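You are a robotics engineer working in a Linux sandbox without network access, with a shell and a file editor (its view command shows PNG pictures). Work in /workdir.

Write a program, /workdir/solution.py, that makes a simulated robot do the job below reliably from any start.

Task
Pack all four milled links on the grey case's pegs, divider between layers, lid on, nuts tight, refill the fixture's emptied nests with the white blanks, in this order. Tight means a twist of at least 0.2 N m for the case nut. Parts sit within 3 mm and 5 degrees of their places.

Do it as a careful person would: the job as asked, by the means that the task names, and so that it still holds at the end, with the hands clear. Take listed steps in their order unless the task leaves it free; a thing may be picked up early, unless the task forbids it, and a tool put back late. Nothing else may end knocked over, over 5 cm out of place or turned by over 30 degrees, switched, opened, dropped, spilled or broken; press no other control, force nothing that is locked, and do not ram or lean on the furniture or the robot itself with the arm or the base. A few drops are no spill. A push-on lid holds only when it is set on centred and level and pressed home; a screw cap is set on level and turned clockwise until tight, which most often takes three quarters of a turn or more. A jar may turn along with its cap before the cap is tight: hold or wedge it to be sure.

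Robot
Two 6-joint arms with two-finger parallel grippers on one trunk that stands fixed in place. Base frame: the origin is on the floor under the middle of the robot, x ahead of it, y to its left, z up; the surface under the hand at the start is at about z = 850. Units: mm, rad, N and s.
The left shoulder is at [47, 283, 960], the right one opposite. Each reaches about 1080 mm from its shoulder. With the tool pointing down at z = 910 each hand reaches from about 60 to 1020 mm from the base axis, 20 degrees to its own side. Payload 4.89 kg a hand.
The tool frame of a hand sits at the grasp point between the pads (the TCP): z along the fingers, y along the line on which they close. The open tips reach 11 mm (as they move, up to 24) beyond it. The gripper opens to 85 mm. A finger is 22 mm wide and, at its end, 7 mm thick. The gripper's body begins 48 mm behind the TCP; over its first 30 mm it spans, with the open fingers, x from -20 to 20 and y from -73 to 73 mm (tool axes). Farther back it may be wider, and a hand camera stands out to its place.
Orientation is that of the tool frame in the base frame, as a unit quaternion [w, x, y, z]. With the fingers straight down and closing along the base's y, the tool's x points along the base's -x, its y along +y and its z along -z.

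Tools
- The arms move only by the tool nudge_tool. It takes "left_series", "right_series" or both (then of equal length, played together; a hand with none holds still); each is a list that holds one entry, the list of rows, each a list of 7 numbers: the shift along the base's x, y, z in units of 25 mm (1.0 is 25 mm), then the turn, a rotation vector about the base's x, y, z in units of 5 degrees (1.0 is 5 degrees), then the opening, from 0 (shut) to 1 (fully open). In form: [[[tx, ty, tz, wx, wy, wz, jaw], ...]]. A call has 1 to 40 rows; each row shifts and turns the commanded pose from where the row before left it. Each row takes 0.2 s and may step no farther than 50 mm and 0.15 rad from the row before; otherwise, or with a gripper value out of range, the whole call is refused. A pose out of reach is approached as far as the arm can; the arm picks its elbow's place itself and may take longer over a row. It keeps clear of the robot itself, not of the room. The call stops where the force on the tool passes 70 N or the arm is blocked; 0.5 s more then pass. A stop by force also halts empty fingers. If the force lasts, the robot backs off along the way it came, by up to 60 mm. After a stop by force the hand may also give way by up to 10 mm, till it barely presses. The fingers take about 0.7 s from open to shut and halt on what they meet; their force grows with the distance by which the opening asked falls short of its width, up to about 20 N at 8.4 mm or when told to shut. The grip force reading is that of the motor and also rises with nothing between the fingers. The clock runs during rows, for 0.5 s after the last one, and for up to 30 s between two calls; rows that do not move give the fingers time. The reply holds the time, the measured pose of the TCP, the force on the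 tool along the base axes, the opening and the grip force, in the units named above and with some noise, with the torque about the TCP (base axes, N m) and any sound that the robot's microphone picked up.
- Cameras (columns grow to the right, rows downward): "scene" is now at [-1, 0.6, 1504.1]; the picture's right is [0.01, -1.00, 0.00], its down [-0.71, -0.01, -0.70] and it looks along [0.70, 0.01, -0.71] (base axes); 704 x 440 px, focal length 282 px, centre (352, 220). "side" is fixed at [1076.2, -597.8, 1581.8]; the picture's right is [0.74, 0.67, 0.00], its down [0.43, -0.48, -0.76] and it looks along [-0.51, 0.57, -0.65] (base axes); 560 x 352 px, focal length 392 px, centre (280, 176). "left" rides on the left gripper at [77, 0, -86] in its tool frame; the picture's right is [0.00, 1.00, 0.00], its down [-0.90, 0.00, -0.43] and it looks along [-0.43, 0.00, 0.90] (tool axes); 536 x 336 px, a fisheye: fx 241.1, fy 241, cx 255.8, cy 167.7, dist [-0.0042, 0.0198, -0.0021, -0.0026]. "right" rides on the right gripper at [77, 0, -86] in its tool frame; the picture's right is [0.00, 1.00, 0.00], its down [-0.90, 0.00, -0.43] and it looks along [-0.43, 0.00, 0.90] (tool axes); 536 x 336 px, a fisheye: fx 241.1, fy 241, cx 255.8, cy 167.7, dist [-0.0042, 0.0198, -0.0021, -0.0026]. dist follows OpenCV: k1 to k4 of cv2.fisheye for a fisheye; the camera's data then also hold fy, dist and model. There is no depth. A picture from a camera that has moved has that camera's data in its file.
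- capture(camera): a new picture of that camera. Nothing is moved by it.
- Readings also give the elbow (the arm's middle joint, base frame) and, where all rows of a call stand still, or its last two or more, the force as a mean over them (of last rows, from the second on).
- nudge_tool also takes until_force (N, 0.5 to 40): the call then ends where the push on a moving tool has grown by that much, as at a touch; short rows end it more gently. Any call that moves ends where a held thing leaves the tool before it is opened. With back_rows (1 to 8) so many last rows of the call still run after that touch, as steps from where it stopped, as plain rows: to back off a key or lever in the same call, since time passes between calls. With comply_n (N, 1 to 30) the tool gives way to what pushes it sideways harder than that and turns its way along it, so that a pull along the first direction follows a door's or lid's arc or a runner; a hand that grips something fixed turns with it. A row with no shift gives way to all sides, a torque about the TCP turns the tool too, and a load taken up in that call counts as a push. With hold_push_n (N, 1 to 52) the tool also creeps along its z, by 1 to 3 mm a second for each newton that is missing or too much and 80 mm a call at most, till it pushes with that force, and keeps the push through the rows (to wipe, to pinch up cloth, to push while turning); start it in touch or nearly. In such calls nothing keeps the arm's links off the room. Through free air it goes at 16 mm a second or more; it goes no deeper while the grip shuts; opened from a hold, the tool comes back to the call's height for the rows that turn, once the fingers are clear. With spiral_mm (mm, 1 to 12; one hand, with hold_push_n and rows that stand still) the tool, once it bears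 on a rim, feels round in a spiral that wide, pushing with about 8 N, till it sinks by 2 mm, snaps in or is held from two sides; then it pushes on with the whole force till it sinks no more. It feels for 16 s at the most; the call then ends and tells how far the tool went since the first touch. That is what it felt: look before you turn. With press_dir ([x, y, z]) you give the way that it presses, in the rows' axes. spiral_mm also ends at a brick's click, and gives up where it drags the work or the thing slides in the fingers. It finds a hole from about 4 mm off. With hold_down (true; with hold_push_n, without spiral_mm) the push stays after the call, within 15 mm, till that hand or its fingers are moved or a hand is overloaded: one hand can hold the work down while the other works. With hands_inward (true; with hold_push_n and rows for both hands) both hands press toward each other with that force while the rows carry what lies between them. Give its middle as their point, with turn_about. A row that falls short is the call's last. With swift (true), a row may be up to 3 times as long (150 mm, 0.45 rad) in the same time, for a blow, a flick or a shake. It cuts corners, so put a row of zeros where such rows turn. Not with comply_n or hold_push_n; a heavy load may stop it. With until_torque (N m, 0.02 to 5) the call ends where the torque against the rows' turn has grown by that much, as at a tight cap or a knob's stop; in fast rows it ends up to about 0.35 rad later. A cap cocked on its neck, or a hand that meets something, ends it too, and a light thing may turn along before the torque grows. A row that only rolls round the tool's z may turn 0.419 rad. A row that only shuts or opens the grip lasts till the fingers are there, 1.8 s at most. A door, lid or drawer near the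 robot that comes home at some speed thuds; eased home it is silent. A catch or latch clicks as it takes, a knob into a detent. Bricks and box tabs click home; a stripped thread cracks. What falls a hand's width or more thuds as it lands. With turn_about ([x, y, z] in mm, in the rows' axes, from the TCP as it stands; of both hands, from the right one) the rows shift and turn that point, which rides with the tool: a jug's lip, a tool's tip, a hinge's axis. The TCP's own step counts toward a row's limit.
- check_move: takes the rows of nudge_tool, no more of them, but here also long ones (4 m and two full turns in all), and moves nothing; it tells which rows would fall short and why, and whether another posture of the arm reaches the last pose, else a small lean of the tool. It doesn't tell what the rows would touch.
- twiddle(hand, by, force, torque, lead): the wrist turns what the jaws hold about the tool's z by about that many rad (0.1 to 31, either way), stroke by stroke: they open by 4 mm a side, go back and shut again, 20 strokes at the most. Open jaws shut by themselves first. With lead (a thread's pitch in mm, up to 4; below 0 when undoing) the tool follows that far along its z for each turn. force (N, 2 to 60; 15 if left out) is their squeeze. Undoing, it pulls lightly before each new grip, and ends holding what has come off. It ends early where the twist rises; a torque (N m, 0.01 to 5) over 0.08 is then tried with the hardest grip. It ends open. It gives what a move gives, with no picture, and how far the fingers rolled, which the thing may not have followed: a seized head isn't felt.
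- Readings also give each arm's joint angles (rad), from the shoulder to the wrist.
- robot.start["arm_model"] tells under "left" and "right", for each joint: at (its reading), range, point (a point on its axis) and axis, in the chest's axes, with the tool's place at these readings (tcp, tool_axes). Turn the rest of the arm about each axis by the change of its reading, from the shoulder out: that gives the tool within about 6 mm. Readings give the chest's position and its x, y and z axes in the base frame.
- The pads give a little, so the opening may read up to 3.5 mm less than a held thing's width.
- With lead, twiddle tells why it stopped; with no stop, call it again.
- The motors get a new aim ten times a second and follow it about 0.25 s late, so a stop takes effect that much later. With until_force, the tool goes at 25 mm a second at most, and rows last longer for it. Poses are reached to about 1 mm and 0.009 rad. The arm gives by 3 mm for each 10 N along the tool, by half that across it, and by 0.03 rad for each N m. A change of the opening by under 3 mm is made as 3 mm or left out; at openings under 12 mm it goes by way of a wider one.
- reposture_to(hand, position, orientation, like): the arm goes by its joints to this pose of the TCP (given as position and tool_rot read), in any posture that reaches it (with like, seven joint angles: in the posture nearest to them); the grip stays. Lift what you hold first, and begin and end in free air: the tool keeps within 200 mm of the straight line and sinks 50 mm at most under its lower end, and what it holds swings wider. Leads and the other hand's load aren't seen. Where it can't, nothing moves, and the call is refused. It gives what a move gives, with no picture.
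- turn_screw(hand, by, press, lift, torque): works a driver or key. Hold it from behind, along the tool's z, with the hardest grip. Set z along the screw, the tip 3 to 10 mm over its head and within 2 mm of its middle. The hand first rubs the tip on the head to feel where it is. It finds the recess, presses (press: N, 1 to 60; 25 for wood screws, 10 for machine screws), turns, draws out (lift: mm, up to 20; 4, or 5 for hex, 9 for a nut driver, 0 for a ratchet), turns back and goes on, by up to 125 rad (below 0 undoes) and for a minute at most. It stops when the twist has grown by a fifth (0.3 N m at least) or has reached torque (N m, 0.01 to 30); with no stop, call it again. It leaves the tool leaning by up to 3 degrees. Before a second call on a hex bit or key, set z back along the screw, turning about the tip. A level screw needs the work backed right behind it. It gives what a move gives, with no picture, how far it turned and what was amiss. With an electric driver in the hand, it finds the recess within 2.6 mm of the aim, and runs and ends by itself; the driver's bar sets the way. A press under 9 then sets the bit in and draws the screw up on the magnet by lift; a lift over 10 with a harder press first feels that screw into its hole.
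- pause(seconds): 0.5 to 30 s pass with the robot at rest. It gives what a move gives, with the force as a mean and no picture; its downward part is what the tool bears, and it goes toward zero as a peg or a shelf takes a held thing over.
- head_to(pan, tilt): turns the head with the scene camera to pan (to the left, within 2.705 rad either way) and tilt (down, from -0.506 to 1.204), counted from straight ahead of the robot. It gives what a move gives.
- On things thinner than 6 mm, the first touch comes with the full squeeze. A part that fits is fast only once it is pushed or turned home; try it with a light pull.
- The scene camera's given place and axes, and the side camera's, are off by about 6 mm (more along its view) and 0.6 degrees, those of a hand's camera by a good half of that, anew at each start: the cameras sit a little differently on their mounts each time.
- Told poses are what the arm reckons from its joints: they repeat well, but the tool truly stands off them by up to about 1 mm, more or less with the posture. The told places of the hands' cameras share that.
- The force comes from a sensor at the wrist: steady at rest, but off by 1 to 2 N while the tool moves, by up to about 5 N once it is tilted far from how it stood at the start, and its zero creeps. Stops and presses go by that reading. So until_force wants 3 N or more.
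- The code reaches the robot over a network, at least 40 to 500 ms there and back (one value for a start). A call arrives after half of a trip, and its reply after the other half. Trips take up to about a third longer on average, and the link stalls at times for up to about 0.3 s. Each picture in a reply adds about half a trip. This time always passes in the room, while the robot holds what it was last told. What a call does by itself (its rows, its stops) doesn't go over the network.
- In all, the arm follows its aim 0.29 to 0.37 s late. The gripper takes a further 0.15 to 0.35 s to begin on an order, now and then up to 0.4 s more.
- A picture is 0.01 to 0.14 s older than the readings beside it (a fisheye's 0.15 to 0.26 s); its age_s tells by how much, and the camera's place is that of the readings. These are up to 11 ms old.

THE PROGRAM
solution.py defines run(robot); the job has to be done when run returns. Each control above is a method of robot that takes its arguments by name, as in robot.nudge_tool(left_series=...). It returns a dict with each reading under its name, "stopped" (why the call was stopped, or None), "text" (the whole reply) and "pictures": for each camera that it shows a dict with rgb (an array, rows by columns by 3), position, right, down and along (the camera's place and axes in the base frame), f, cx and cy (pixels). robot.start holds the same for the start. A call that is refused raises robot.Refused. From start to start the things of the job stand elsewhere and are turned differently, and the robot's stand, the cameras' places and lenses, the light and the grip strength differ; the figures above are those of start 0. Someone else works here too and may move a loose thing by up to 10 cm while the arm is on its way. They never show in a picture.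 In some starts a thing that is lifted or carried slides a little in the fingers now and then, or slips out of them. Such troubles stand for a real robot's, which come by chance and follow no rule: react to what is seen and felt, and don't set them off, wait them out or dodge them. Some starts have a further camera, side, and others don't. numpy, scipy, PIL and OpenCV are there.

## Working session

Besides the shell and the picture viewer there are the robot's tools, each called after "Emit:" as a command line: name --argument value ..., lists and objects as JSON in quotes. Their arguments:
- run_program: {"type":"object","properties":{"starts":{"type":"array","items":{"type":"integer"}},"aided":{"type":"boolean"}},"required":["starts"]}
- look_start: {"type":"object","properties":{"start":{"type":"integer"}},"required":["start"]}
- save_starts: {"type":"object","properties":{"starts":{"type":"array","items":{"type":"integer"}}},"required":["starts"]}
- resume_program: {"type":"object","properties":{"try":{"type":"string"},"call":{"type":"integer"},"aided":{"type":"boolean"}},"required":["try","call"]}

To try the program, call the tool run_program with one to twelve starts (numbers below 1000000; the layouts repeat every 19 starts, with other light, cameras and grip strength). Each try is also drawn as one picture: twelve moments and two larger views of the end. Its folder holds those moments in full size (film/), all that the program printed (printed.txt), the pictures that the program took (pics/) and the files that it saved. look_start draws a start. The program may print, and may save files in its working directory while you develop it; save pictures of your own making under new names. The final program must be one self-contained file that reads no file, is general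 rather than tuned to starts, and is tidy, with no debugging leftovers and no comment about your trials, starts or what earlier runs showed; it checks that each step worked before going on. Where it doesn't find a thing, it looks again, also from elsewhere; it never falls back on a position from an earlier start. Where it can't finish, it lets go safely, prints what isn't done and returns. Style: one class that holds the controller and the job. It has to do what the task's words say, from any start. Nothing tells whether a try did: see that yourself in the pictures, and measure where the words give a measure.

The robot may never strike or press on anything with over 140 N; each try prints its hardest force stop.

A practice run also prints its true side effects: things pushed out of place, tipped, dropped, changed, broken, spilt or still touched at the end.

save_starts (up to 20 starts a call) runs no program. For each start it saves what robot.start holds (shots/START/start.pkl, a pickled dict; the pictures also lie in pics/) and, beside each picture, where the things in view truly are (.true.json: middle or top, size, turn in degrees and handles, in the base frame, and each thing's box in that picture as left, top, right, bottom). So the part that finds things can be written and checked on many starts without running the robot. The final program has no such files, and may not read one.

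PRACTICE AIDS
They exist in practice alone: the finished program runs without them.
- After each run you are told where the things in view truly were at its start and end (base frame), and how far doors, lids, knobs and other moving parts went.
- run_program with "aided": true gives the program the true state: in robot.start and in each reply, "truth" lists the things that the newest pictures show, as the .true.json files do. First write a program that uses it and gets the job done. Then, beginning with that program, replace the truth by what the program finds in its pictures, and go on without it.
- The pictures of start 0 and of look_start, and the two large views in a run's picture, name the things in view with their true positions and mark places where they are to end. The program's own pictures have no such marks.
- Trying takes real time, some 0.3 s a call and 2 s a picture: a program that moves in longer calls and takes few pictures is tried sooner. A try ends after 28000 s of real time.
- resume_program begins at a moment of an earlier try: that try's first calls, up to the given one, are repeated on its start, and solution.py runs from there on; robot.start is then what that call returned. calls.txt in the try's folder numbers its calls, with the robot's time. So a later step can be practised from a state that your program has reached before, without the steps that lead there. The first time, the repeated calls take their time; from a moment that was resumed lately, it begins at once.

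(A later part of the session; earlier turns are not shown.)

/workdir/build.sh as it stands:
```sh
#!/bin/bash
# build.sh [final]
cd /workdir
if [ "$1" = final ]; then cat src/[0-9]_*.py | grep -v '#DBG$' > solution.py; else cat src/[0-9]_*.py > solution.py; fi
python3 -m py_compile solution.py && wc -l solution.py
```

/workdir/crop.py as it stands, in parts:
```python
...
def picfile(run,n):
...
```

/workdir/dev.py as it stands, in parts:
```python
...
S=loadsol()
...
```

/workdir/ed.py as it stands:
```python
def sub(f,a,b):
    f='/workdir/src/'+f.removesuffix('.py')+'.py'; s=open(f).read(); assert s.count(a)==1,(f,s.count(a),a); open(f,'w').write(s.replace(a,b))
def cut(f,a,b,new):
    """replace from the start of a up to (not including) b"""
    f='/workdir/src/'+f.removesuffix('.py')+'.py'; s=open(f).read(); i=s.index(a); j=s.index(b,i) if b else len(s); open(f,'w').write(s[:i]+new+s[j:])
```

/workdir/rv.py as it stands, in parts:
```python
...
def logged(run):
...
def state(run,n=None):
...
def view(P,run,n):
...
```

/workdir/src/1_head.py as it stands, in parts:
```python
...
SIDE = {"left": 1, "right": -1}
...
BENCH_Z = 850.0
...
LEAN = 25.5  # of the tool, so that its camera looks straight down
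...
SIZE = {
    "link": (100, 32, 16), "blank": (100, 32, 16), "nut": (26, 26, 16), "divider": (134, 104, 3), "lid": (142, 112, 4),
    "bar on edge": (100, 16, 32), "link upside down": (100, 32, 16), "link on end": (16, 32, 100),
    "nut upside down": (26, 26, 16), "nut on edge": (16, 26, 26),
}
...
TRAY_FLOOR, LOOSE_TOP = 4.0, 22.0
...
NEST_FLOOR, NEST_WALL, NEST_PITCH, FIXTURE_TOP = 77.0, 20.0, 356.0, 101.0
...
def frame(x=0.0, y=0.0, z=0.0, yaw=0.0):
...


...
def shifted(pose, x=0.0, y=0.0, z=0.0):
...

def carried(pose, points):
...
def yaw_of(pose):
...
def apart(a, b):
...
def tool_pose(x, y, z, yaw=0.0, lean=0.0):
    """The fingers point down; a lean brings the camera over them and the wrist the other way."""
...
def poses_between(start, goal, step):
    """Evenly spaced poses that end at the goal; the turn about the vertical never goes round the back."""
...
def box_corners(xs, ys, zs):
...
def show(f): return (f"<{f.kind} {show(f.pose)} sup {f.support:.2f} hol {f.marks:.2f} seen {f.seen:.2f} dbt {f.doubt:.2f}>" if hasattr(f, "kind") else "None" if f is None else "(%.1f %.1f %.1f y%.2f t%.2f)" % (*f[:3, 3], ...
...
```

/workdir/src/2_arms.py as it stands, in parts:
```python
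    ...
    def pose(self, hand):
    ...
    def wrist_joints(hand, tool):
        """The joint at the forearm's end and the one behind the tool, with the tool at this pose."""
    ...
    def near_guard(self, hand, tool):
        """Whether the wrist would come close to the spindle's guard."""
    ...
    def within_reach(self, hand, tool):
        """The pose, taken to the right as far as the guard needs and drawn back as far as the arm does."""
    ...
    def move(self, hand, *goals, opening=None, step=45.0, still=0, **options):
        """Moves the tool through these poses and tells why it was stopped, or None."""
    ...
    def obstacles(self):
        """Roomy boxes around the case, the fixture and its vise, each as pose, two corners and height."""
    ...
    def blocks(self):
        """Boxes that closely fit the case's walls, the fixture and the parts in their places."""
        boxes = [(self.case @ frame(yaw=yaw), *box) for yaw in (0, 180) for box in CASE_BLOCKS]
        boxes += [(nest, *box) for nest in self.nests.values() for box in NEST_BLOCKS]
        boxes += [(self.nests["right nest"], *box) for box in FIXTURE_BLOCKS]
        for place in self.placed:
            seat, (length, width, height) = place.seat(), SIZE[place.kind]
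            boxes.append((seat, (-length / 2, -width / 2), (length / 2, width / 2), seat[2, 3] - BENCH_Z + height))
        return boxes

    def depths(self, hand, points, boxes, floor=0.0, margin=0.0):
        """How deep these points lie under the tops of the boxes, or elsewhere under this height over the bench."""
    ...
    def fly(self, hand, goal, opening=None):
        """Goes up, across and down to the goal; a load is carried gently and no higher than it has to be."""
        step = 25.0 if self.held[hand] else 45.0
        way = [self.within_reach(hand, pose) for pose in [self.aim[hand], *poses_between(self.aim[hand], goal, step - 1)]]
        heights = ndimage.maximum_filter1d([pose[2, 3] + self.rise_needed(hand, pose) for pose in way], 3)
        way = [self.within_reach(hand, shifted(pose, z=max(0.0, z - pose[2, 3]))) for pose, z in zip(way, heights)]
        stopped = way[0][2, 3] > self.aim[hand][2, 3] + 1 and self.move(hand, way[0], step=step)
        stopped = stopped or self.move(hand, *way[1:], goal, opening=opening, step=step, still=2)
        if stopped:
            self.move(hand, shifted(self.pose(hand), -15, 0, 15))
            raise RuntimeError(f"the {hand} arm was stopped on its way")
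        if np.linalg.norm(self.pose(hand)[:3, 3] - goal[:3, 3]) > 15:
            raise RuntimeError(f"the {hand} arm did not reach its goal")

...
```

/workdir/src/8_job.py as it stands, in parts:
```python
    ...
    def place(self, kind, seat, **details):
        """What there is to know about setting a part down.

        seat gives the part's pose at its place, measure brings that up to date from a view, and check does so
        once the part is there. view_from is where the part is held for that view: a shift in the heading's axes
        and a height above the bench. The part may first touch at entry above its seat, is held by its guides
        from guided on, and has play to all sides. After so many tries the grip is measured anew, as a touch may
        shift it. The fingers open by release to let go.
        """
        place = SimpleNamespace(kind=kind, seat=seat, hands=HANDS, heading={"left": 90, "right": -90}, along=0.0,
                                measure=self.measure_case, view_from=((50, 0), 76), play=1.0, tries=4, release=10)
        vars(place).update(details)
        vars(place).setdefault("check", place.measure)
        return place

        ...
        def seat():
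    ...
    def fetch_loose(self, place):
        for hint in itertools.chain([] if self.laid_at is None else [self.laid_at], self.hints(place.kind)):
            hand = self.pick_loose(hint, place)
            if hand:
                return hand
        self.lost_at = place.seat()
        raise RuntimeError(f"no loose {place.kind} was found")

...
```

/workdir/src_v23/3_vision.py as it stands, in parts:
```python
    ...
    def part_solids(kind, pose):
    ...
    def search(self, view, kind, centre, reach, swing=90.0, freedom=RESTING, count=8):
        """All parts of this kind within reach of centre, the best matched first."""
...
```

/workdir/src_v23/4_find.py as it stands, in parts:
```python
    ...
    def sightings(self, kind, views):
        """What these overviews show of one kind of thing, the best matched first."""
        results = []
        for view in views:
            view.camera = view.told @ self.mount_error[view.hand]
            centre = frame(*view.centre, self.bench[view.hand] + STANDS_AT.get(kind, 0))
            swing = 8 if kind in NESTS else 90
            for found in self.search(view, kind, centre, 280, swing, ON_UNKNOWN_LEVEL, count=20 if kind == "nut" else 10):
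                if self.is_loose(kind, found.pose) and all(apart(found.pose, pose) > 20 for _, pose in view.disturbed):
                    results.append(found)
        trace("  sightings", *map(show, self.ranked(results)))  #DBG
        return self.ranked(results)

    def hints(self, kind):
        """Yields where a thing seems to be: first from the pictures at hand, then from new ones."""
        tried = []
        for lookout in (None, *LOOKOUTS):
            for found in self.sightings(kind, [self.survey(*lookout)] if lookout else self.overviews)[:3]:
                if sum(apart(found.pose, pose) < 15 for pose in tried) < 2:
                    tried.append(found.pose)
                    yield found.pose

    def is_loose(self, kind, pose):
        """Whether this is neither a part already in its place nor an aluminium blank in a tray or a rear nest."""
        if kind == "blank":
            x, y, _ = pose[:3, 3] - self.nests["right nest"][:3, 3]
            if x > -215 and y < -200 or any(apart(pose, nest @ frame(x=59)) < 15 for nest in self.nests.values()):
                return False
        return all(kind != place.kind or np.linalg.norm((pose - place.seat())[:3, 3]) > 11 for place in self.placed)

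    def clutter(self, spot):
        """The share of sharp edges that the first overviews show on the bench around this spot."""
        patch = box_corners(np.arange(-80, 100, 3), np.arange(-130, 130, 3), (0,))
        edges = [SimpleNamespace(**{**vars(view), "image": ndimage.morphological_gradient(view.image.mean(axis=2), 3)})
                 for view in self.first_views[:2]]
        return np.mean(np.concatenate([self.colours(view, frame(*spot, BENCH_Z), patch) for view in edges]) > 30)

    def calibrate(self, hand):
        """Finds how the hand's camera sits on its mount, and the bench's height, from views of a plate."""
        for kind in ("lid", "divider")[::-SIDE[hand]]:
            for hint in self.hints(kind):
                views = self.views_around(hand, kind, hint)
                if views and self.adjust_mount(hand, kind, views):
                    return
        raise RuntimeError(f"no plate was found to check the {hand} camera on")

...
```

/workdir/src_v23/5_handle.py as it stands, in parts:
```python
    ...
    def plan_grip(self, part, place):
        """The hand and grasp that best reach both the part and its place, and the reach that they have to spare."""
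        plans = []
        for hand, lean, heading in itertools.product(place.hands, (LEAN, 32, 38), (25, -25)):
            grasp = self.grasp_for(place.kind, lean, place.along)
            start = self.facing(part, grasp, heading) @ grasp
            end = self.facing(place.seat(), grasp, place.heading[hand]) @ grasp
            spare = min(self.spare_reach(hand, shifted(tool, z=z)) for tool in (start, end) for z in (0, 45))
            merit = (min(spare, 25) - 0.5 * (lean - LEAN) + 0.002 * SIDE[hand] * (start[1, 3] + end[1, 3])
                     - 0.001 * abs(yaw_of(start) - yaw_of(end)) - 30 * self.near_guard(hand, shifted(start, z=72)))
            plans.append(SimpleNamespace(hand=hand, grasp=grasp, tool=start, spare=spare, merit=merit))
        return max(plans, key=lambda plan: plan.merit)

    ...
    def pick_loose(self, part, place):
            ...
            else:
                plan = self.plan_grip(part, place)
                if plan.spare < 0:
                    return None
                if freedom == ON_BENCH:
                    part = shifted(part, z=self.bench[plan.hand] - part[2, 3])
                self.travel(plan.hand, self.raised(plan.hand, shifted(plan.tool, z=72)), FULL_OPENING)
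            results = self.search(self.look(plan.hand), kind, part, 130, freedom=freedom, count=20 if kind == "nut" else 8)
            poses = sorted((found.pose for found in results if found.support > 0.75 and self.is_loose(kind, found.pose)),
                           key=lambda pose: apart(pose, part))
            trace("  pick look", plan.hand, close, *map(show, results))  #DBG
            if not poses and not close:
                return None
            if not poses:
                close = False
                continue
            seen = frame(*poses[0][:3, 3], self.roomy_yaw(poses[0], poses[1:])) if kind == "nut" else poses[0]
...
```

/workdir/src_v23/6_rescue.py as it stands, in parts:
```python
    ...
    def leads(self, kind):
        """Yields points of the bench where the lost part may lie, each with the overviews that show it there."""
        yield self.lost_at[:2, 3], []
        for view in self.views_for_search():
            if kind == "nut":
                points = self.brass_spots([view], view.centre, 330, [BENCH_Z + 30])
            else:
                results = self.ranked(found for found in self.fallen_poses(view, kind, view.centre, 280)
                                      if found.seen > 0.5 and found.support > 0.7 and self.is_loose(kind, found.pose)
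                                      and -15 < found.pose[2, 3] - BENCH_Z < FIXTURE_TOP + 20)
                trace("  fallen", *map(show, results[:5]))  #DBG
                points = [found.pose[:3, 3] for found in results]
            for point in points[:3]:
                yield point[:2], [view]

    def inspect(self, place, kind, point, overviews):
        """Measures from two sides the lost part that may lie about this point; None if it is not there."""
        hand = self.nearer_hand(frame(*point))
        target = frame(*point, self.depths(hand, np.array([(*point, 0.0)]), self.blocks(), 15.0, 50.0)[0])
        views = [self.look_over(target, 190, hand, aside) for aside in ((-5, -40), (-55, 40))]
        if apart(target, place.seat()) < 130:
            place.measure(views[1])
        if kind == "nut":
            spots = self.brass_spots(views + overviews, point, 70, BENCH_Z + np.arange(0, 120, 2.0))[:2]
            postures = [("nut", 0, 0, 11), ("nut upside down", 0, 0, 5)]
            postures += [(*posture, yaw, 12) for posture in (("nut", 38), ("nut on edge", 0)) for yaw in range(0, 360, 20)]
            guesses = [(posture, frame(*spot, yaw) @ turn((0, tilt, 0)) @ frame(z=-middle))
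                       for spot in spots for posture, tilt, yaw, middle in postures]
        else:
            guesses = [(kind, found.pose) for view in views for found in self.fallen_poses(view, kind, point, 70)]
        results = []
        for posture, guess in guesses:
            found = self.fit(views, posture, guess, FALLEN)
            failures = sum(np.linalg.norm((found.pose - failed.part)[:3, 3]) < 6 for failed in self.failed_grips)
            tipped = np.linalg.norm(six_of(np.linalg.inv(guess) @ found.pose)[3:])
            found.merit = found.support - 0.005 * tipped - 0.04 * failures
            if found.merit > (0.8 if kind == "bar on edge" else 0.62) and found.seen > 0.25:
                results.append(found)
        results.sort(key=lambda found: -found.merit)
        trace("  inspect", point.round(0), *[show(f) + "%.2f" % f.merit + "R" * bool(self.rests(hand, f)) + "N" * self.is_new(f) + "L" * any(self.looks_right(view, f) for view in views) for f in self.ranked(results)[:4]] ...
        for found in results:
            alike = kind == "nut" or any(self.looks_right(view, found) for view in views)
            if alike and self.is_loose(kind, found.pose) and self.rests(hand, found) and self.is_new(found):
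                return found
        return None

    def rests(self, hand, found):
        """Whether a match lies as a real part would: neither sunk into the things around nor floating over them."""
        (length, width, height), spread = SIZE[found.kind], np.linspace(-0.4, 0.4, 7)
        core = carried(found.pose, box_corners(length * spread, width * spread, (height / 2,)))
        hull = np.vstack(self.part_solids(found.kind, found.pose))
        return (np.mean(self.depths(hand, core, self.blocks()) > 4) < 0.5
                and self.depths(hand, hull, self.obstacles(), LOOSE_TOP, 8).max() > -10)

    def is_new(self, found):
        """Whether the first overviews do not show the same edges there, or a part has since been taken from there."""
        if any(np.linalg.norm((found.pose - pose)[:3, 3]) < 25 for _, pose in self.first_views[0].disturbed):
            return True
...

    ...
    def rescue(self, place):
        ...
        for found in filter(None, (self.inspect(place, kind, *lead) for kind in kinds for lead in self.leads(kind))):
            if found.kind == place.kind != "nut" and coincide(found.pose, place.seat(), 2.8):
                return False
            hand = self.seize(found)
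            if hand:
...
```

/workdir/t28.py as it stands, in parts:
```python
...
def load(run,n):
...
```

View /workdir/v/a.png

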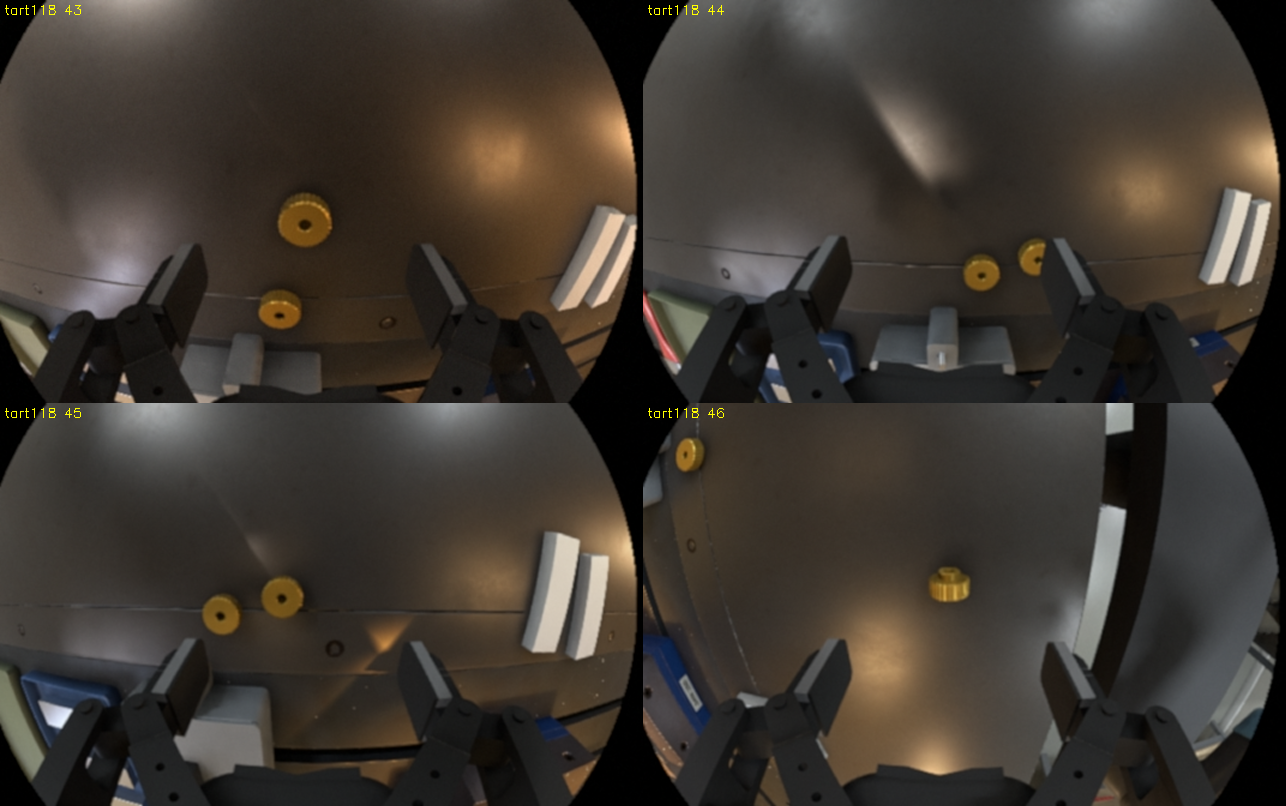

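```bash
cd /workdir && for r in runs/019_* runs/024_* runs/026_*; do echo -n "$(basename $r): "; grep -A2 "try torque" $r/log.txt | grep -E "try torque|roll 48" | awk '/try/{t=$3} /roll 48/{printf "%s(f%s,y%s,T%s) ", t,$5,$3,$6}'; echo; done
```

```text
019_start40: 0.34(f26.7,y27.0,T-0.01) 0.34(f26.6,y9.3,T-0.02) 
019_start42: 0.34(f43.0,y31.6,T-0.15) 0.34(f43.2,y16.0,T-0.07) 
019_start43: 0.34(f37.3,y35.7,T-0.03) 0.34(f38.3,y30.0,T-0.02) 
019_start44: 0.34(f31.9,y12.5,T-0.12) 0.34(f31.4,y13.1,T-0.01) 
019_start45: 0.34(f25.2,y-4.9,T0.23) 0.34(f25.0,y-5.6,T0.17) 0.24(f24.9,y35.4,T-0.1) 0.34(f25.2,y22.4,T-0.09) 
019_start46: 0.34(f41.8,y40.6,T-0.21) 0.34(f42.4,y20.0,T-0.11) 
019_start47: 0.34(f19.7,y-6.8,T-0.01) 0.34(f19.8,y-7.0,T0.01) 0.24(f19.8,y17.5,T-0.08) 0.34(f19.8,y-6.1,T0.2) 0.34(f19.6,y-6.4,T0.16) 0.24(f19.6,y20.4,T-0.09) 
019_start51: 0.34(f41.6,y31.1,T-0.07) 0.34(f41.8,y39.5,T-0.12) 
024_start100: 0.34(f33.2,y31.1,T-0.04) 0.34(f33.0,y35.7,T-0.05) 
024_start101: 0.34(f21.5,y26.1,T-0.04) 0.34(f21.9,y15.7,T-0.13) 
024_start102: 0.34(f35.7,y14.2,T-0.11) 0.34(f35.8,y-4.5,T0.24) 0.34(f35.8,y21.8,T-0.15) 
024_start103: 0.34(f41.9,y18.4,T-0.24) 0.34(f41.8,y22.4,T-0.07) 
024_start104: 0.34(f31.0,y36.8,T-0.16) 0.34(f31.1,y15.6,T-0.1) 
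024_start105: 0.34(f38.4,y31.7,T-0.05) 0.34(f39.3,y39.3,T-0.16) 
024_start106: 0.34(f32.7,y30.6,T-0.03) 0.34(f32.9,y26.7,T-0.06) 
024_start107: 0.34(f37.2,y2.7,T-0.17) 0.34(f37.8,y30.9,T-0.18) 
026_start108: 0.34(f20.7,y-4.2,T0.16) 0.34(f21.0,y-5.3,T0.16) 0.24(f20.8,y39.7,T-0.14) 0.34(f20.3,y-4.7,T0.1) 0.34(f20.6,y-5.2,T0.13) 0.24(f21.3,y40.6,T-0.05) 
026_start109: 0.34(f20.6,y-6.9,T0.16) 0.34(f20.6,y-6.9,T0.18) 0.24(f20.7,y29.5,T-0.07) 0.34(f21.1,y-7.1,T0.13) 0.34(f21.1,y-7.1,T0.15) 0.24(f20.1,y36.0,T-0.02) 
026_start110: 0.34(f35.7,y26.3,T-0.08) 0.34(f35.8,y23.5,T-0.07) 
026_start111: 0.34(f42.6,y28.0,T-0.06) 0.34(f43.2,y32.2,T-0.24) 
026_start112: 0.34(f44.4,y32.4,T-0.11) 0.34(f44.7,y38.1,T-0.06) 
026_start113: 0.34(f20.4,y-3.2,T0.04) 0.34(f20.9,y-7.5,T0.01) 0.24(f20.9,y15.3,T-0.04) 0.34(f20.9,y-3.9,T0.1) 0.34(f20.7,y-7.0,T0.07) 0.24(f20.3,y39.2,T-0.1) 
026_start114: 0.34(f43.5,y17.4,T-0.07) 0.34(f43.7,y19.2,T-0.13) 
026_start115: 0.34(f32.8,y14.5,T-0.03) 0.34(f32.6,y26.9,T-0.06) 
026_start116: 0.34(f33.8,y27.5,T-0.07) 0.34(f33.8,y5.4,T-0.02) 
026_start117: 0.34(f38.8,y35.3,T-0.11) 0.34(f38.4,y17.9,T-0.09) 
026_start118: 0.34(f43.7,y16.1,T-0.15) 
026_start119: 0.34(f34.2,y33.0,T-0.04) 0.34(f34.9,y29.4,T-0.13) 
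```

```bash
cd /workdir && cat > e1.py <<'E'
from ed import *
# D: never head for a goal at the guard; back off along the way
sub('2_arms', '''        step = 25.0 if self.held[hand] else 45.0
        way = [self.within_reach(hand, pose) for pose in [self.aim[hand], *poses_between(self.aim[hand], goal, step - 1)]]
''', '''        if self.near_guard(hand, goal):
            raise RuntimeError(f"the {hand} arm would come too close to the guard")
        start, step = self.aim[hand], 25.0 if self.held[hand] else 45.0
        way = [self.within_reach(hand, pose) for pose in [start, *poses_between(start, goal, step - 1)]]
''')
sub('2_arms', '''        stopped = way[0][2, 3] > self.aim[hand][2, 3] + 1 and''', '''        stopped = way[0][2, 3] > start[2, 3] + 1 and''')
sub('2_arms', '''            self.move(hand, shifted(self.pose(hand), -15, 0, 15))
''', '''            nearest = np.argmin([np.linalg.norm((pose - self.pose(hand))[:3, 3]) for pose in (*way, goal)])
            self.move(hand, (start, *way)[nearest], step=15.0)
''')
E
python3 e1.py; grep -n "near_guard" src/*.py | cut -c1-170; cat t27.py | head -30; cat dev.py | head -40
```

```text
src/2_arms.py:26:    def near_guard(self, hand, tool):
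src/2_arms.py:36:        tool = next((pose for pose in poses if not self.near_guard(hand, pose)), tool)
src/2_arms.py:120:        if self.near_guard(hand, goal):
src/4_find.py:19:        pose = max(poses, key=lambda pose: min(self.spare_reach(hand, pose), 15) - 300 * self.near_guard(hand, pose))
src/5_handle.py:27:                     - 0.001 * abs(yaw_of(start) - yaw_of(end)) - 30 * self.near_guard(hand, shifted(start, z=72)))
src/6_rescue.py:129:                if spare < 4 or abs(yaw_of(tool)) > 135 or self.near_guard(hand, approach(tool)):
from rv import *
import sys
S.trace=lambda *a: print(re.sub(r' hol [0-9.]+| dbt [0-9.]+| seen [0-9.]+| sup [0-9.]+','',' '.join(map(str,a)))[:260]) if 'inspect' in a[0] else None
for run in sys.argv[1:]:
    print('##',run); step=0; pics=[]; dist=[]; n=0
    for l in open(f'runs/{run}/log.txt'):
        m=re.match(r'\s+picture (\d+)',l)
        if m: pics.append(int(m[1]))
        if l.startswith('====='):
            step+=1; kind=l.split()[1]; P=None; n=0
        if l.startswith('DROP'): print(re.sub('np.float64','',l)[:120].strip())
        m=re.match(r'  grip \w+ ([a-z ]+) \((\S+) (\S+) (\S+) y(\S+) t(\S+)\) short (\S+) width (\S+)',l)
        if m and float(m[8])>10 and float(m[7])<5:
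            dist.append((m[1],S.tool_pose(*map(float,m.groups()[1:5]),float(m[6]))@S.frame(z=28)))
        if l.startswith('  inspect') and n<5:
            n+=1
            if P is None: P=fix(state(run,step)); firsts(P,run)
            P.first_views[0].disturbed=dist
            pt=np.array([float(x) for x in re.search(r'\[(.*?)\]',l)[1].split()])
            it=iter([view(P,run,k) for k in pics[-2:]]); P.look_over=lambda *a:next(it); P.failed_grips=[]
            f=P.inspect(NS(kind=kind,seat=lambda:S.frame()),kind,pt,[]) or kind in S.BARS and (it:=iter([view(P,run,k) for k in pics[-2:]])) and P.inspect(NS(kind=kind,seat=lambda:S.frame()),'bar on edge',pt,[]) or None
            print('   ->',pics[-2:],f and (f.kind,S.show(f.pose)), f and (lambda p:p and (p.hand,p.note,round(p.merit,1)))(P.plan_rescue(f)))
import pickle,glob,json,sys,os,cv2,numpy as np,importlib.util,types
def loadsol(files=None):
    src=''.join(open(f).read() for f in (files or sorted(glob.glob('/workdir/src/[0-9]_*.py'))))
    m=types.ModuleType('sol'); exec(compile(src,'sol','exec'),m.__dict__); return m
S=loadsol()
class FR:
    def __init__(s,st): s.start=st
def packer(st=None):
    return S.LinkPacker(FR(st or pickle.load(open('/workdir/shots/0/start.pkl','rb'))))
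def pkl(P,f):
    d=pickle.load(open(f,'rb')); h=list(d['pictures'])[0]
    return P.view_of(h,d['pictures'][h],d['last'][h+'_gripper_width'])
def png(P,f,width=85.3):
    pic=json.load(open(f[:-4]+'.json')); pic['rgb']=cv2.imread(f)[:,:,::-1].copy(); pic['dist']=np.array(pic['dist'])
    told=np.eye(4); told[:3,:3]=np.array([pic['right'],pic['down'],pic['along']]).T; told[:3,3]=pic['position']
    return P.view_of('left' if 'left' in os.path.basename(f) else 'right',pic,told@np.linalg.inv(S.CAMERA_MOUNT@S.frame(0,.6,-.4)),width)
def draw(P,v,items=(),sc=2,mask=True,inside=None):
    im=cv2.resize(v.lens['rgb'][:,:,::-1],None,fx=sc,fy=sc,interpolation=cv2.INTER_CUBIC)
    if mask:
        cs,_=cv2.findContours(cv2.resize(v.clear.astype(np.uint8),None,fx=sc,fy=sc,interpolation=0),cv2.RETR_LIST,1); cv2.drawContours(im,cs,-1,(255,0,255),1)
    for it in items:
        k,T=(it.kind,it.pose) if hasattr(it,'kind') else it
        M=P.visible_edges(v,S.MODELS[k],T)
        for u in P.project(v,S.carried(T,M[:,:3])): cv2.circle(im,tuple(((u*sc+(sc-1)/2)*16).astype(int)),14,(0,255,0),-1,cv2.LINE_AA,4)
    return im
def d(f): return f'{f.kind} {np.round(f.pose[:3,3],1)} yaw {S.yaw_of(f.pose):.2f} tilt {S.tilt_of(f.pose):.2f} sup {f.support:.2f} holes {f.marks:.2f} seen {f.seen:.2f} doubt {f.doubt:.2f}'
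```

```bash
cd /workdir && cat > t30.py <<'E'
from rv import *
def gap(P,hand,tool):
    g=np.maximum(S.carried(P.nests["left nest"],S.GUARD_CORNER)-P.wrist_joints(hand,tool),0); return np.linalg.norm(g,axis=1).min()
for run in sorted(os.path.basename(r) for r in glob.glob('runs/024_*')+glob.glob('runs/026_*')+glob.glob('runs/022_*')):
    P=state(run,1); n0=P.shots; out=[]
    for n,(hand,p,w) in logged(run).items():
        if hand=='left' and n>n0-1:
            out.append((round(gap(P,hand,S.tool_pose(*p[:3],p[3],p[4]))),n,[round(x) for x in p]))
    print(run,P.case[:2,3].round(),sorted(out)[:3])
E
python3 t30.py
```

```text
022_start15 [ 705. -174.] [(0, 74, [739, 307, 983, 0, 25]), (0, 77, [829, 307, 983, 0, 25]), (0, 102, [753, 307, 983, 0, 25])]
022_start18 [ 754. -125.] [(19, 78, [715, 409, 983, 0, 25]), (19, 81, [795, 325, 980, 0, 25]), (20, 66, [794, 325, 980, 0, 25])]
022_start2 [655. -25.] [(0, 80, [800, 499, 980, 0, 25]), (0, 93, [773, 482, 1014, 0, 25]), (0, 109, [801, 497, 980, 0, 25])]
022_start6 [755.  25.] [(51, 75, [819, 462, 1003, 0, 25]), (96, 76, [916, 520, 1007, -90, 26]), (101, 19, [829, 407, 1055, 0, 10])]
024_start100 [ 706. -125.] [(81, 19, [780, 258, 1055, 0, 10]), (103, 35, [856, 340, 1002, -90, 26]), (103, 58, [766, 340, 994, -90, 25])]
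024_start101 [754.  25.] [(88, 62, [940, 541, 981, -91, 25]), (101, 19, [829, 406, 1055, 0, 10]), (115, 61, [879, 506, 981, -90, 25])]
024_start102 [ 654. -125.] [(102, 62, [716, 339, 994, -90, 25]), (103, 63, [806, 339, 994, -90, 25]), (104, 35, [806, 338, 1001, -90, 26])]
024_start103 [ 705. -125.] [(82, 19, [781, 257, 1056, 0, 10]), (102, 35, [858, 340, 1001, -90, 25]), (105, 58, [767, 338, 994, -90, 26])]
024_start104 [705. -76.] [(87, 19, [780, 307, 1056, 0, 10]), (109, 35, [854, 388, 1000, -90, 25]), (109, 61, [856, 390, 995, -90, 26])]
024_start105 [655. -25.] [(95, 19, [807, 357, 1080, 0, 10]), (118, 35, [808, 440, 1001, -90, 26]), (119, 59, [806, 438, 993, -90, 25])]
024_start106 [655. -25.] [(94, 19, [806, 357, 1079, 0, 10]), (116, 35, [806, 439, 1000, -90, 26]), (119, 59, [806, 438, 994, -90, 26])]
024_start107 [705. -75.] [(89, 19, [779, 305, 1056, 0, 10]), (110, 40, [856, 388, 1001, -90, 25]), (111, 64, [856, 388, 994, -90, 25])]
026_start108 [ 655. -175.] [(75, 19, [681, 209, 1021, 0, 25]), (97, 35, [806, 290, 1000, -90, 25]), (97, 60, [717, 289, 993, -90, 26])]
026_start109 [704. -25.] [(94, 19, [779, 357, 1056, 0, 10]), (116, 35, [856, 440, 1000, -90, 26]), (118, 63, [856, 438, 993, -90, 26])]
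026_start110 [ 705. -175.] [(76, 19, [730, 207, 1020, 0, 25]), (96, 35, [856, 290, 1002, -90, 26]), (97, 60, [767, 288, 994, -90, 26])]
026_start111 [655. -25.] [(94, 19, [806, 357, 1079, 0, 10]), (117, 35, [807, 438, 1001, -90, 26]), (117, 61, [806, 440, 994, -90, 26])]
026_start112 [ 705. -125.] [(81, 19, [780, 257, 1055, 0, 10]), (102, 60, [766, 339, 993, -90, 25]), (104, 35, [856, 338, 1001, -90, 26])]
026_start113 [ 755. -124.] [(80, 19, [828, 258, 1056, 0, 10]), (103, 41, [906, 340, 1001, -90, 26]), (104, 71, [815, 338, 994, -90, 26])]
026_start114 [655. -26.] [(95, 19, [807, 355, 1081, 0, 10]), (115, 38, [806, 438, 1002, -90, 25]), (117, 67, [806, 439, 993, -90, 25])]
026_start115 [704. -75.] [(88, 19, [780, 306, 1055, 0, 10]), (109, 42, [857, 388, 999, -90, 25]), (111, 67, [766, 389, 993, -90, 26])]
026_start116 [656. -25.] [(95, 19, [806, 356, 1079, 0, 10]), (116, 35, [808, 439, 1003, -90, 26]), (117, 64, [806, 438, 994, -90, 25])]
026_start117 [ 755. -126.] [(80, 19, [778, 257, 1021, 0, 25]), (101, 35, [903, 339, 1002, -90, 25]), (103, 62, [816, 339, 994, -90, 26])]
026_start118 [705. -25.] [(95, 19, [780, 357, 1055, 0, 10]), (117, 35, [857, 438, 1001, -90, 25]), (229, 32, [855, 102, 1001, 90, 25])]
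026_start119 [ 704. -126.] [(82, 19, [780, 256, 1055, 0, 10]), (103, 61, [766, 339, 994, -90, 25]), (104, 36, [856, 338, 1002, -90, 26])]
```

```bash
cd /workdir && cat > e1.py <<'E'
from ed import *
sub('2_arms', '''        """Boxes that closely fit the case's walls, the fixture and the parts in their places."""
''', '''        """Boxes that closely fit the case's walls, the fixture and the parts in their places."""
        if not self.nests:
            return []
''')
sub('4_find', '''                if self.is_loose(kind, found.pose) and all(apart(found.pose, pose) > 20 for _, pose in view.disturbed):
''', '''                untouched = all(apart(found.pose, pose) > 20 for _, pose in view.disturbed)
                if kind not in SIZE or untouched and self.is_loose(view.hand, found):
''')
sub('4_find', '''    def hints(self, kind):
        """Yields where a thing seems to be: first from the pictures at hand, then from new ones."""
        tried = []
''', '''    def hints(self, kind, tried):
        """Yields where a thing seems to be, each spot twice at most: from the pictures at hand, then from new ones."""
''')
cut('4_find', '    def is_loose(self, kind, pose):', '    def clutter', '''    def is_loose(self, hand, found):
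        """Whether this is a real part, and neither one in its place nor an aluminium blank in a tray or a rear nest."""
        kind, pose = found.kind, found.pose
        if kind == "blank":
            x, y, _ = pose[:3, 3] - self.nests["right nest"][:3, 3]
            if x > -215 and y < -200 or any(apart(pose, nest @ frame(x=59)) < 15 for nest in self.nests.values()):
                return False
        placed = any(kind == place.kind and np.linalg.norm((pose - place.seat())[:3, 3]) < 11 for place in self.placed)
        return not placed and self.rests(hand, found)

    def rests(self, hand, found):
        """Whether a match lies as a real part would: neither sunk into the things around nor floating over them."""
        (length, width, height), spread = SIZE[found.kind], np.linspace(-0.4, 0.4, 7)
        core = carried(found.pose, box_corners(length * spread, width * spread, (height / 2,)))
        hull = np.vstack(self.part_solids(found.kind, found.pose))
        return (np.mean(self.depths(hand, core, self.blocks()) > 4) < 0.5
                and self.depths(hand, hull, self.obstacles(), LOOSE_TOP, 8).max() > -10)

''')
cut('6_rescue', '    def rests(self, hand, found):', '    def is_new', '')
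sub('4_find', '            for hint in self.hints(kind):\n                views', '            for hint in self.hints(kind, []):\n                views')
sub('4_find', '        for hint in self.hints(kind):\n            view =', '        for hint in self.hints(kind, []):\n            view =')
sub('5_handle', 'self.is_loose(kind, found.pose)),', 'self.is_loose(plan.hand, found)),')
sub('5_handle', '''            merit = (min(spare, 25) - 0.5 * (lean - LEAN) + 0.002 * SIDE[hand] * (start[1, 3] + end[1, 3])
                     - 0.001 * abs(yaw_of(start) - yaw_of(end)) - 30 * self.near_guard(hand, shifted(start, z=72)))
''', '''            spare = -100 if self.near_guard(hand, shifted(start, z=72)) else spare
            merit = (min(spare, 25) - 0.5 * (lean - LEAN) + 0.002 * SIDE[hand] * (start[1, 3] + end[1, 3])
                     - 0.001 * abs(yaw_of(start) - yaw_of(end)))
''')
sub('6_rescue', '''if found.seen > 0.5 and found.support > 0.7 and self.is_loose(kind, found.pose)
                                      and -15 < found.pose[2, 3] - BENCH_Z < FIXTURE_TOP + 20)
''', '''if found.seen > 0.5 and found.support > 0.7 and self.is_loose(view.hand, found))
''')
sub('6_rescue', 'if alike and self.is_loose(kind, found.pose) and self.rests(hand, found) and self.is_new(found):', 'if alike and self.is_loose(hand, found) and self.is_new(found):')
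E
python3 e1.py; grep -n "is_loose" src/*.py | cut -c1-200
```

```text
src/4_find.py:39:                if kind not in SIZE or untouched and self.is_loose(view.hand, found):
src/4_find.py:52:    def is_loose(self, hand, found):
src/5_handle.py:57:            poses = sorted((found.pose for found in results if found.support > 0.75 and self.is_loose(plan.hand, found)),
src/6_rescue.py:55:                                      if found.seen > 0.5 and found.support > 0.7 and self.is_loose(view.hand, found))
src/6_rescue.py:88:            if alike and self.is_loose(hand, found) and self.is_new(found):
```

```bash
cd /workdir && cat > e1.py <<'E'
from ed import *
sub('4_find', 'untouched and self.is_loose(view.hand, found):', 'untouched and self.is_loose(kind, found.pose) and self.rests(view.hand, found):')
cut('4_find', '    def is_loose(self, hand, found):', '    def rests', '''    def is_loose(self, kind, pose):
        """Whether this is neither a part already in its place nor an aluminium blank in a tray or a rear nest."""
        if kind == "blank":
            x, y, _ = pose[:3, 3] - self.nests["right nest"][:3, 3]
            if x > -215 and y < -200 or any(apart(pose, nest @ frame(x=59)) < 15 for nest in self.nests.values()):
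                return False
        return all(kind != place.kind or np.linalg.norm((pose - place.seat())[:3, 3]) > 11 for place in self.placed)

''')
sub('5_handle', 'self.is_loose(plan.hand, found)),', 'self.is_loose(kind, found.pose)),')
sub('6_rescue', '''if found.seen > 0.5 and found.support > 0.7 and self.is_loose(view.hand, found))
''', '''if found.seen > 0.5 and found.support > 0.7 and self.is_loose(kind, found.pose)
                                      and -15 < found.pose[2, 3] - BENCH_Z < FIXTURE_TOP + 20)
''')
sub('6_rescue', 'if alike and self.is_loose(hand, found) and self.is_new(found):', 'if alike and self.is_loose(kind, found.pose) and self.rests(hand, found) and self.is_new(found):')
# A: upright guesses and a second, centred inspection
sub('6_rescue', '''                       for spot in spots for posture, tilt, yaw, middle in postures]
''', '''                       for spot in spots for posture, tilt, yaw, middle in postures]
            guesses += [(kind, found.pose) for view in views
                        for found in self.search(view, kind, frame(*point, self.bench[hand]), 70)]
''')
sub('6_rescue', '''            if found.kind == place.kind != "nut" and''', '''            if found.off_centre > 30:
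                found = self.inspect(place, found.kind if found.kind in kinds else "nut", found.pose[:2, 3], []) or found
            if found.kind == place.kind != "nut" and''')
E
python3 e1.py; sed -n '/def inspect/,/def is_new/p' src/6_rescue.py | grep -v DBG | tail -12; sed -n '/def rescue(self/,$p' src/6_rescue.py
```

```text
            tipped = np.linalg.norm(six_of(np.linalg.inv(guess) @ found.pose)[3:])
            found.merit = found.support - 0.005 * tipped - 0.04 * failures
            if found.merit > (0.8 if kind == "bar on edge" else 0.62) and found.seen > 0.25:
                results.append(found)
        results.sort(key=lambda found: -found.merit)
        for found in results:
            alike = kind == "nut" or any(self.looks_right(view, found) for view in views)
            if alike and self.is_loose(kind, found.pose) and self.rests(hand, found) and self.is_new(found):
                return found
        return None

    def is_new(self, found):
    def rescue(self, place):
        """Lays a lost part on a free spot, right way up, and tells True; False if it has fallen into its place."""
        kinds = (place.kind, "bar on edge") if place.kind in BARS else (place.kind,)
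        for found in filter(None, (self.inspect(place, kind, *lead) for kind in kinds for lead in self.leads(kind))):
            if found.off_centre > 30:
                found = self.inspect(place, found.kind if found.kind in kinds else "nut", found.pose[:2, 3], []) or found
            if found.kind == place.kind != "nut" and coincide(found.pose, place.seat(), 2.8):
                return False
            hand = self.seize(found)
            if hand:
                self.set_aside(hand)
                self.turn_up(hand, found.kind)
                if place.kind == "link" and self.lies_pocket_down(hand):
                    self.turn_up(hand, "link upside down")
                return True
        self.lost_at = None
        raise RuntimeError(f"the lost {place.kind} was not found")
```

```bash
cd /workdir && cat > e1.py <<'E'
from ed import *
sub('6_rescue', '''            if found.off_centre > 30:
                found = self.inspect(place, found.kind if found.kind in kinds else "nut", found.pose[:2, 3], []) or found
''', '')
sub('6_rescue', 'def inspect(self, place, kind, point, overviews):', 'def inspect(self, place, kind, point, overviews, centred=False):')
sub('6_rescue', '''and self.is_new(found):
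                return found
''', '''and self.is_new(found):
                if centred or np.linalg.norm(found.pose[:2, 3] - point) < 30:
                    return found
                again = self.inspect(place, kind, found.pose[:2, 3], [], centred=True)
                return again if again and again.merit > found.merit - 0.05 else found
''')
sub('6_rescue', '''        self.lost_at = None
        raise RuntimeError(f"the lost''', '''        self.lost_at = self.laid_at = None
        raise RuntimeError(f"the lost''')
sub('8_job', '''        for hint in itertools.chain([] if self.laid_at is None else [self.laid_at], self.hints(place.kind)):
''', '''        for hint in self.hints(place.kind, place.spots_tried) if self.laid_at is None else [self.laid_at]:
''')
sub('8_job', '''        self.lost_at = place.seat()
        raise RuntimeError(f"no loose''', '''        self.lost_at, place.spots_tried = place.seat() if self.laid_at is None else self.laid_at, []
        raise RuntimeError(f"no loose''')
sub('8_job', 'play=1.0, tries=4, release=10)', 'play=1.0, tries=4, release=10,\n                                spots_tried=[])')
E
python3 e1.py; ./build.sh; cat > t31.py <<'E'
from t28h import *
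run='026_start118'; P=load(run,7)
P.first_views[0].disturbed.append(('nut',S.frame(507,19,850.7)))
it=iter([view(P,run,k) for k in (44,45,44,45)]); P.look_over=lambda *a:next(it)
f=P.inspect(NS(kind='nut',seat=lambda:S.frame()),'nut',np.array((507.,19.)),[]); print(S.show(f),f.merit)
P.overviews=P.first_views
for k in ('nut','blank','link','lid','divider'): print(k,[S.show(f.pose) for f in P.sightings(k,P.first_views)])
E
head -6 t28.py | sed "s/; P.first_views\[0\].disturbed.append.*; return P/; return P/; s/^    P.first_views\[0\].disturbed.append.*; return P/    return P/" > t28h.py; echo "    return P" >> t28h.py; cat t28h.py | tail -4; ls runs/026_start118/*.pkl; python3 t31.py
```

```text
1488 solution.py
def load(run,n):
    P=fix(state(run,n)); P.first_views=[view(P,run,k) for k,_ in P.firsts]
    for v in P.first_views: v.disturbed=P.disturbed
    return P
runs/026_start118/state1.pkl
runs/026_start118/state2.pkl
runs/026_start118/state3.pkl
runs/026_start118/state4.pkl
runs/026_start118/state5.pkl
runs/026_start118/state6.pkl
runs/026_start118/state7.pkl
runs/026_start118/state8.pkl
  inspect [507.  19.] <nut (572.5 3.5 851.1 y81.54 t4.28) sup 0.91 hol 0.84 seen 0.64>0.72RL <nut (558.4 43.7 851.3 y0.04 t3.28) sup 0.93 hol 1.00 seen 0.45>0.92RNL
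  inspect [558.  44.] <nut (572.1 4.2 851.3 y-81.06 t4.22) sup 0.95 hol 1.00 seen 0.62>0.78RL <nut (558.2 44.0 851.3 y-39.14 t3.42) sup 0.91 hol 1.00 seen 0.50>0.73RNL
<nut (558.4 43.1 851.5 y0.09 t5.35) sup 0.91 hol 0.95 seen 0.46 dbt 0.53> 0.8799188236334013Traceback (most recent call last):
  File "/workdir/t31.py", line 7, in <module>
    for k in ('nut','blank','link','lid','divider'): print(k,[S.show(f.pose) for f in P.sightings(k,P.first_views)])
                                                                                      ~~~~~~~~~~~^^^^^^^^^^^^^^^^^
  File "sol", line 718, in sightings
AttributeError: 'types.SimpleNamespace' object has no attribute 'centre'
```

```bash
cd /workdir && cat > t31.py <<'E'
from t28h import *
for run in ('026_start118','026_start108','024_start101'):
    P=load(run,1)
    for v,(k,c) in zip(P.first_views,P.firsts): v.centre=c
    for k in ('nut','blank','link','lid','divider'): print(k,[S.show(f.pose)+'%.2f'%f.support for f in P.sightings(k,P.first_views)])
E
python3 t31.py
```

```text
nut ['(573.2 2.6 850.6 y0.00 t0.00)0.86', '(508.2 19.2 848.2 y0.00 t0.00)0.86']
blank ['(551.0 267.1 855.8 y-3.73 t0.02)0.77', '(832.7 482.4 852.9 y-90.46 t0.01)0.77']
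link ['(688.8 -350.3 855.9 y-92.20 t0.00)0.96', '(756.0 -351.0 856.4 y-87.12 t0.01)0.95', '(721.0 -384.2 861.3 y-0.50 t0.01)0.64', '(724.4 -314.7 848.0 y-0.27 t0.01)0.60']
lid ['(484.2 -185.9 851.1 y-79.98 t0.01)1.00']
divider ['(563.4 135.2 853.5 y-73.86 t0.05)1.00']
nut ['(494.0 -190.3 845.4 y0.00 t0.00)0.96', '(518.7 -139.8 848.4 y0.00 t0.00)0.92']
blank ['(492.2 99.7 851.6 y16.45 t0.01)1.00', '(491.8 221.4 853.2 y8.79 t0.01)1.00', '(675.9 -234.6 850.6 y0.18 t0.01)0.85', '(770.3 -70.5 846.6 y-90.07 t0.00)0.73', '(514.5 224.8 854.3 y8.83 t0.00)0.65']
link ['(706.0 -500.1 855.4 y-86.90 t0.01)1.00', '(638.5 -499.9 855.3 y88.02 t0.01)1.00']
lid ['(479.7 -355.8 850.3 y-54.20 t0.04)1.00', '(658.5 -327.5 857.0 y-90.16 t0.01)0.56']
divider ['(501.5 -21.4 851.7 y84.10 t0.02)1.00', '(702.3 -41.5 846.4 y-89.97 t0.01)0.74']
nut ['(585.4 -33.8 848.9 y0.00 t0.00)0.94', '(607.8 26.8 849.6 y0.00 t0.00)0.87']
blank ['(604.0 299.8 853.4 y15.60 t0.00)1.00', '(597.1 376.8 851.9 y2.44 t0.01)1.00', '(642.0 -157.5 849.8 y-89.23 t0.00)0.58', '(642.4 -193.9 849.8 y-89.06 t0.00)0.56']
link ['(733.5 -299.1 855.2 y-91.78 t0.02)1.00', '(801.8 -300.6 856.8 y-87.01 t0.00)0.99', '(700.0 -304.3 855.9 y-91.27 t0.02)0.63']
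lid ['(612.1 -174.9 849.4 y-89.30 t0.05)1.00', '(671.2 -48.6 852.8 y-5.22 t0.01)0.62']
divider ['(619.5 181.7 852.7 y-89.93 t0.08)0.98']
```

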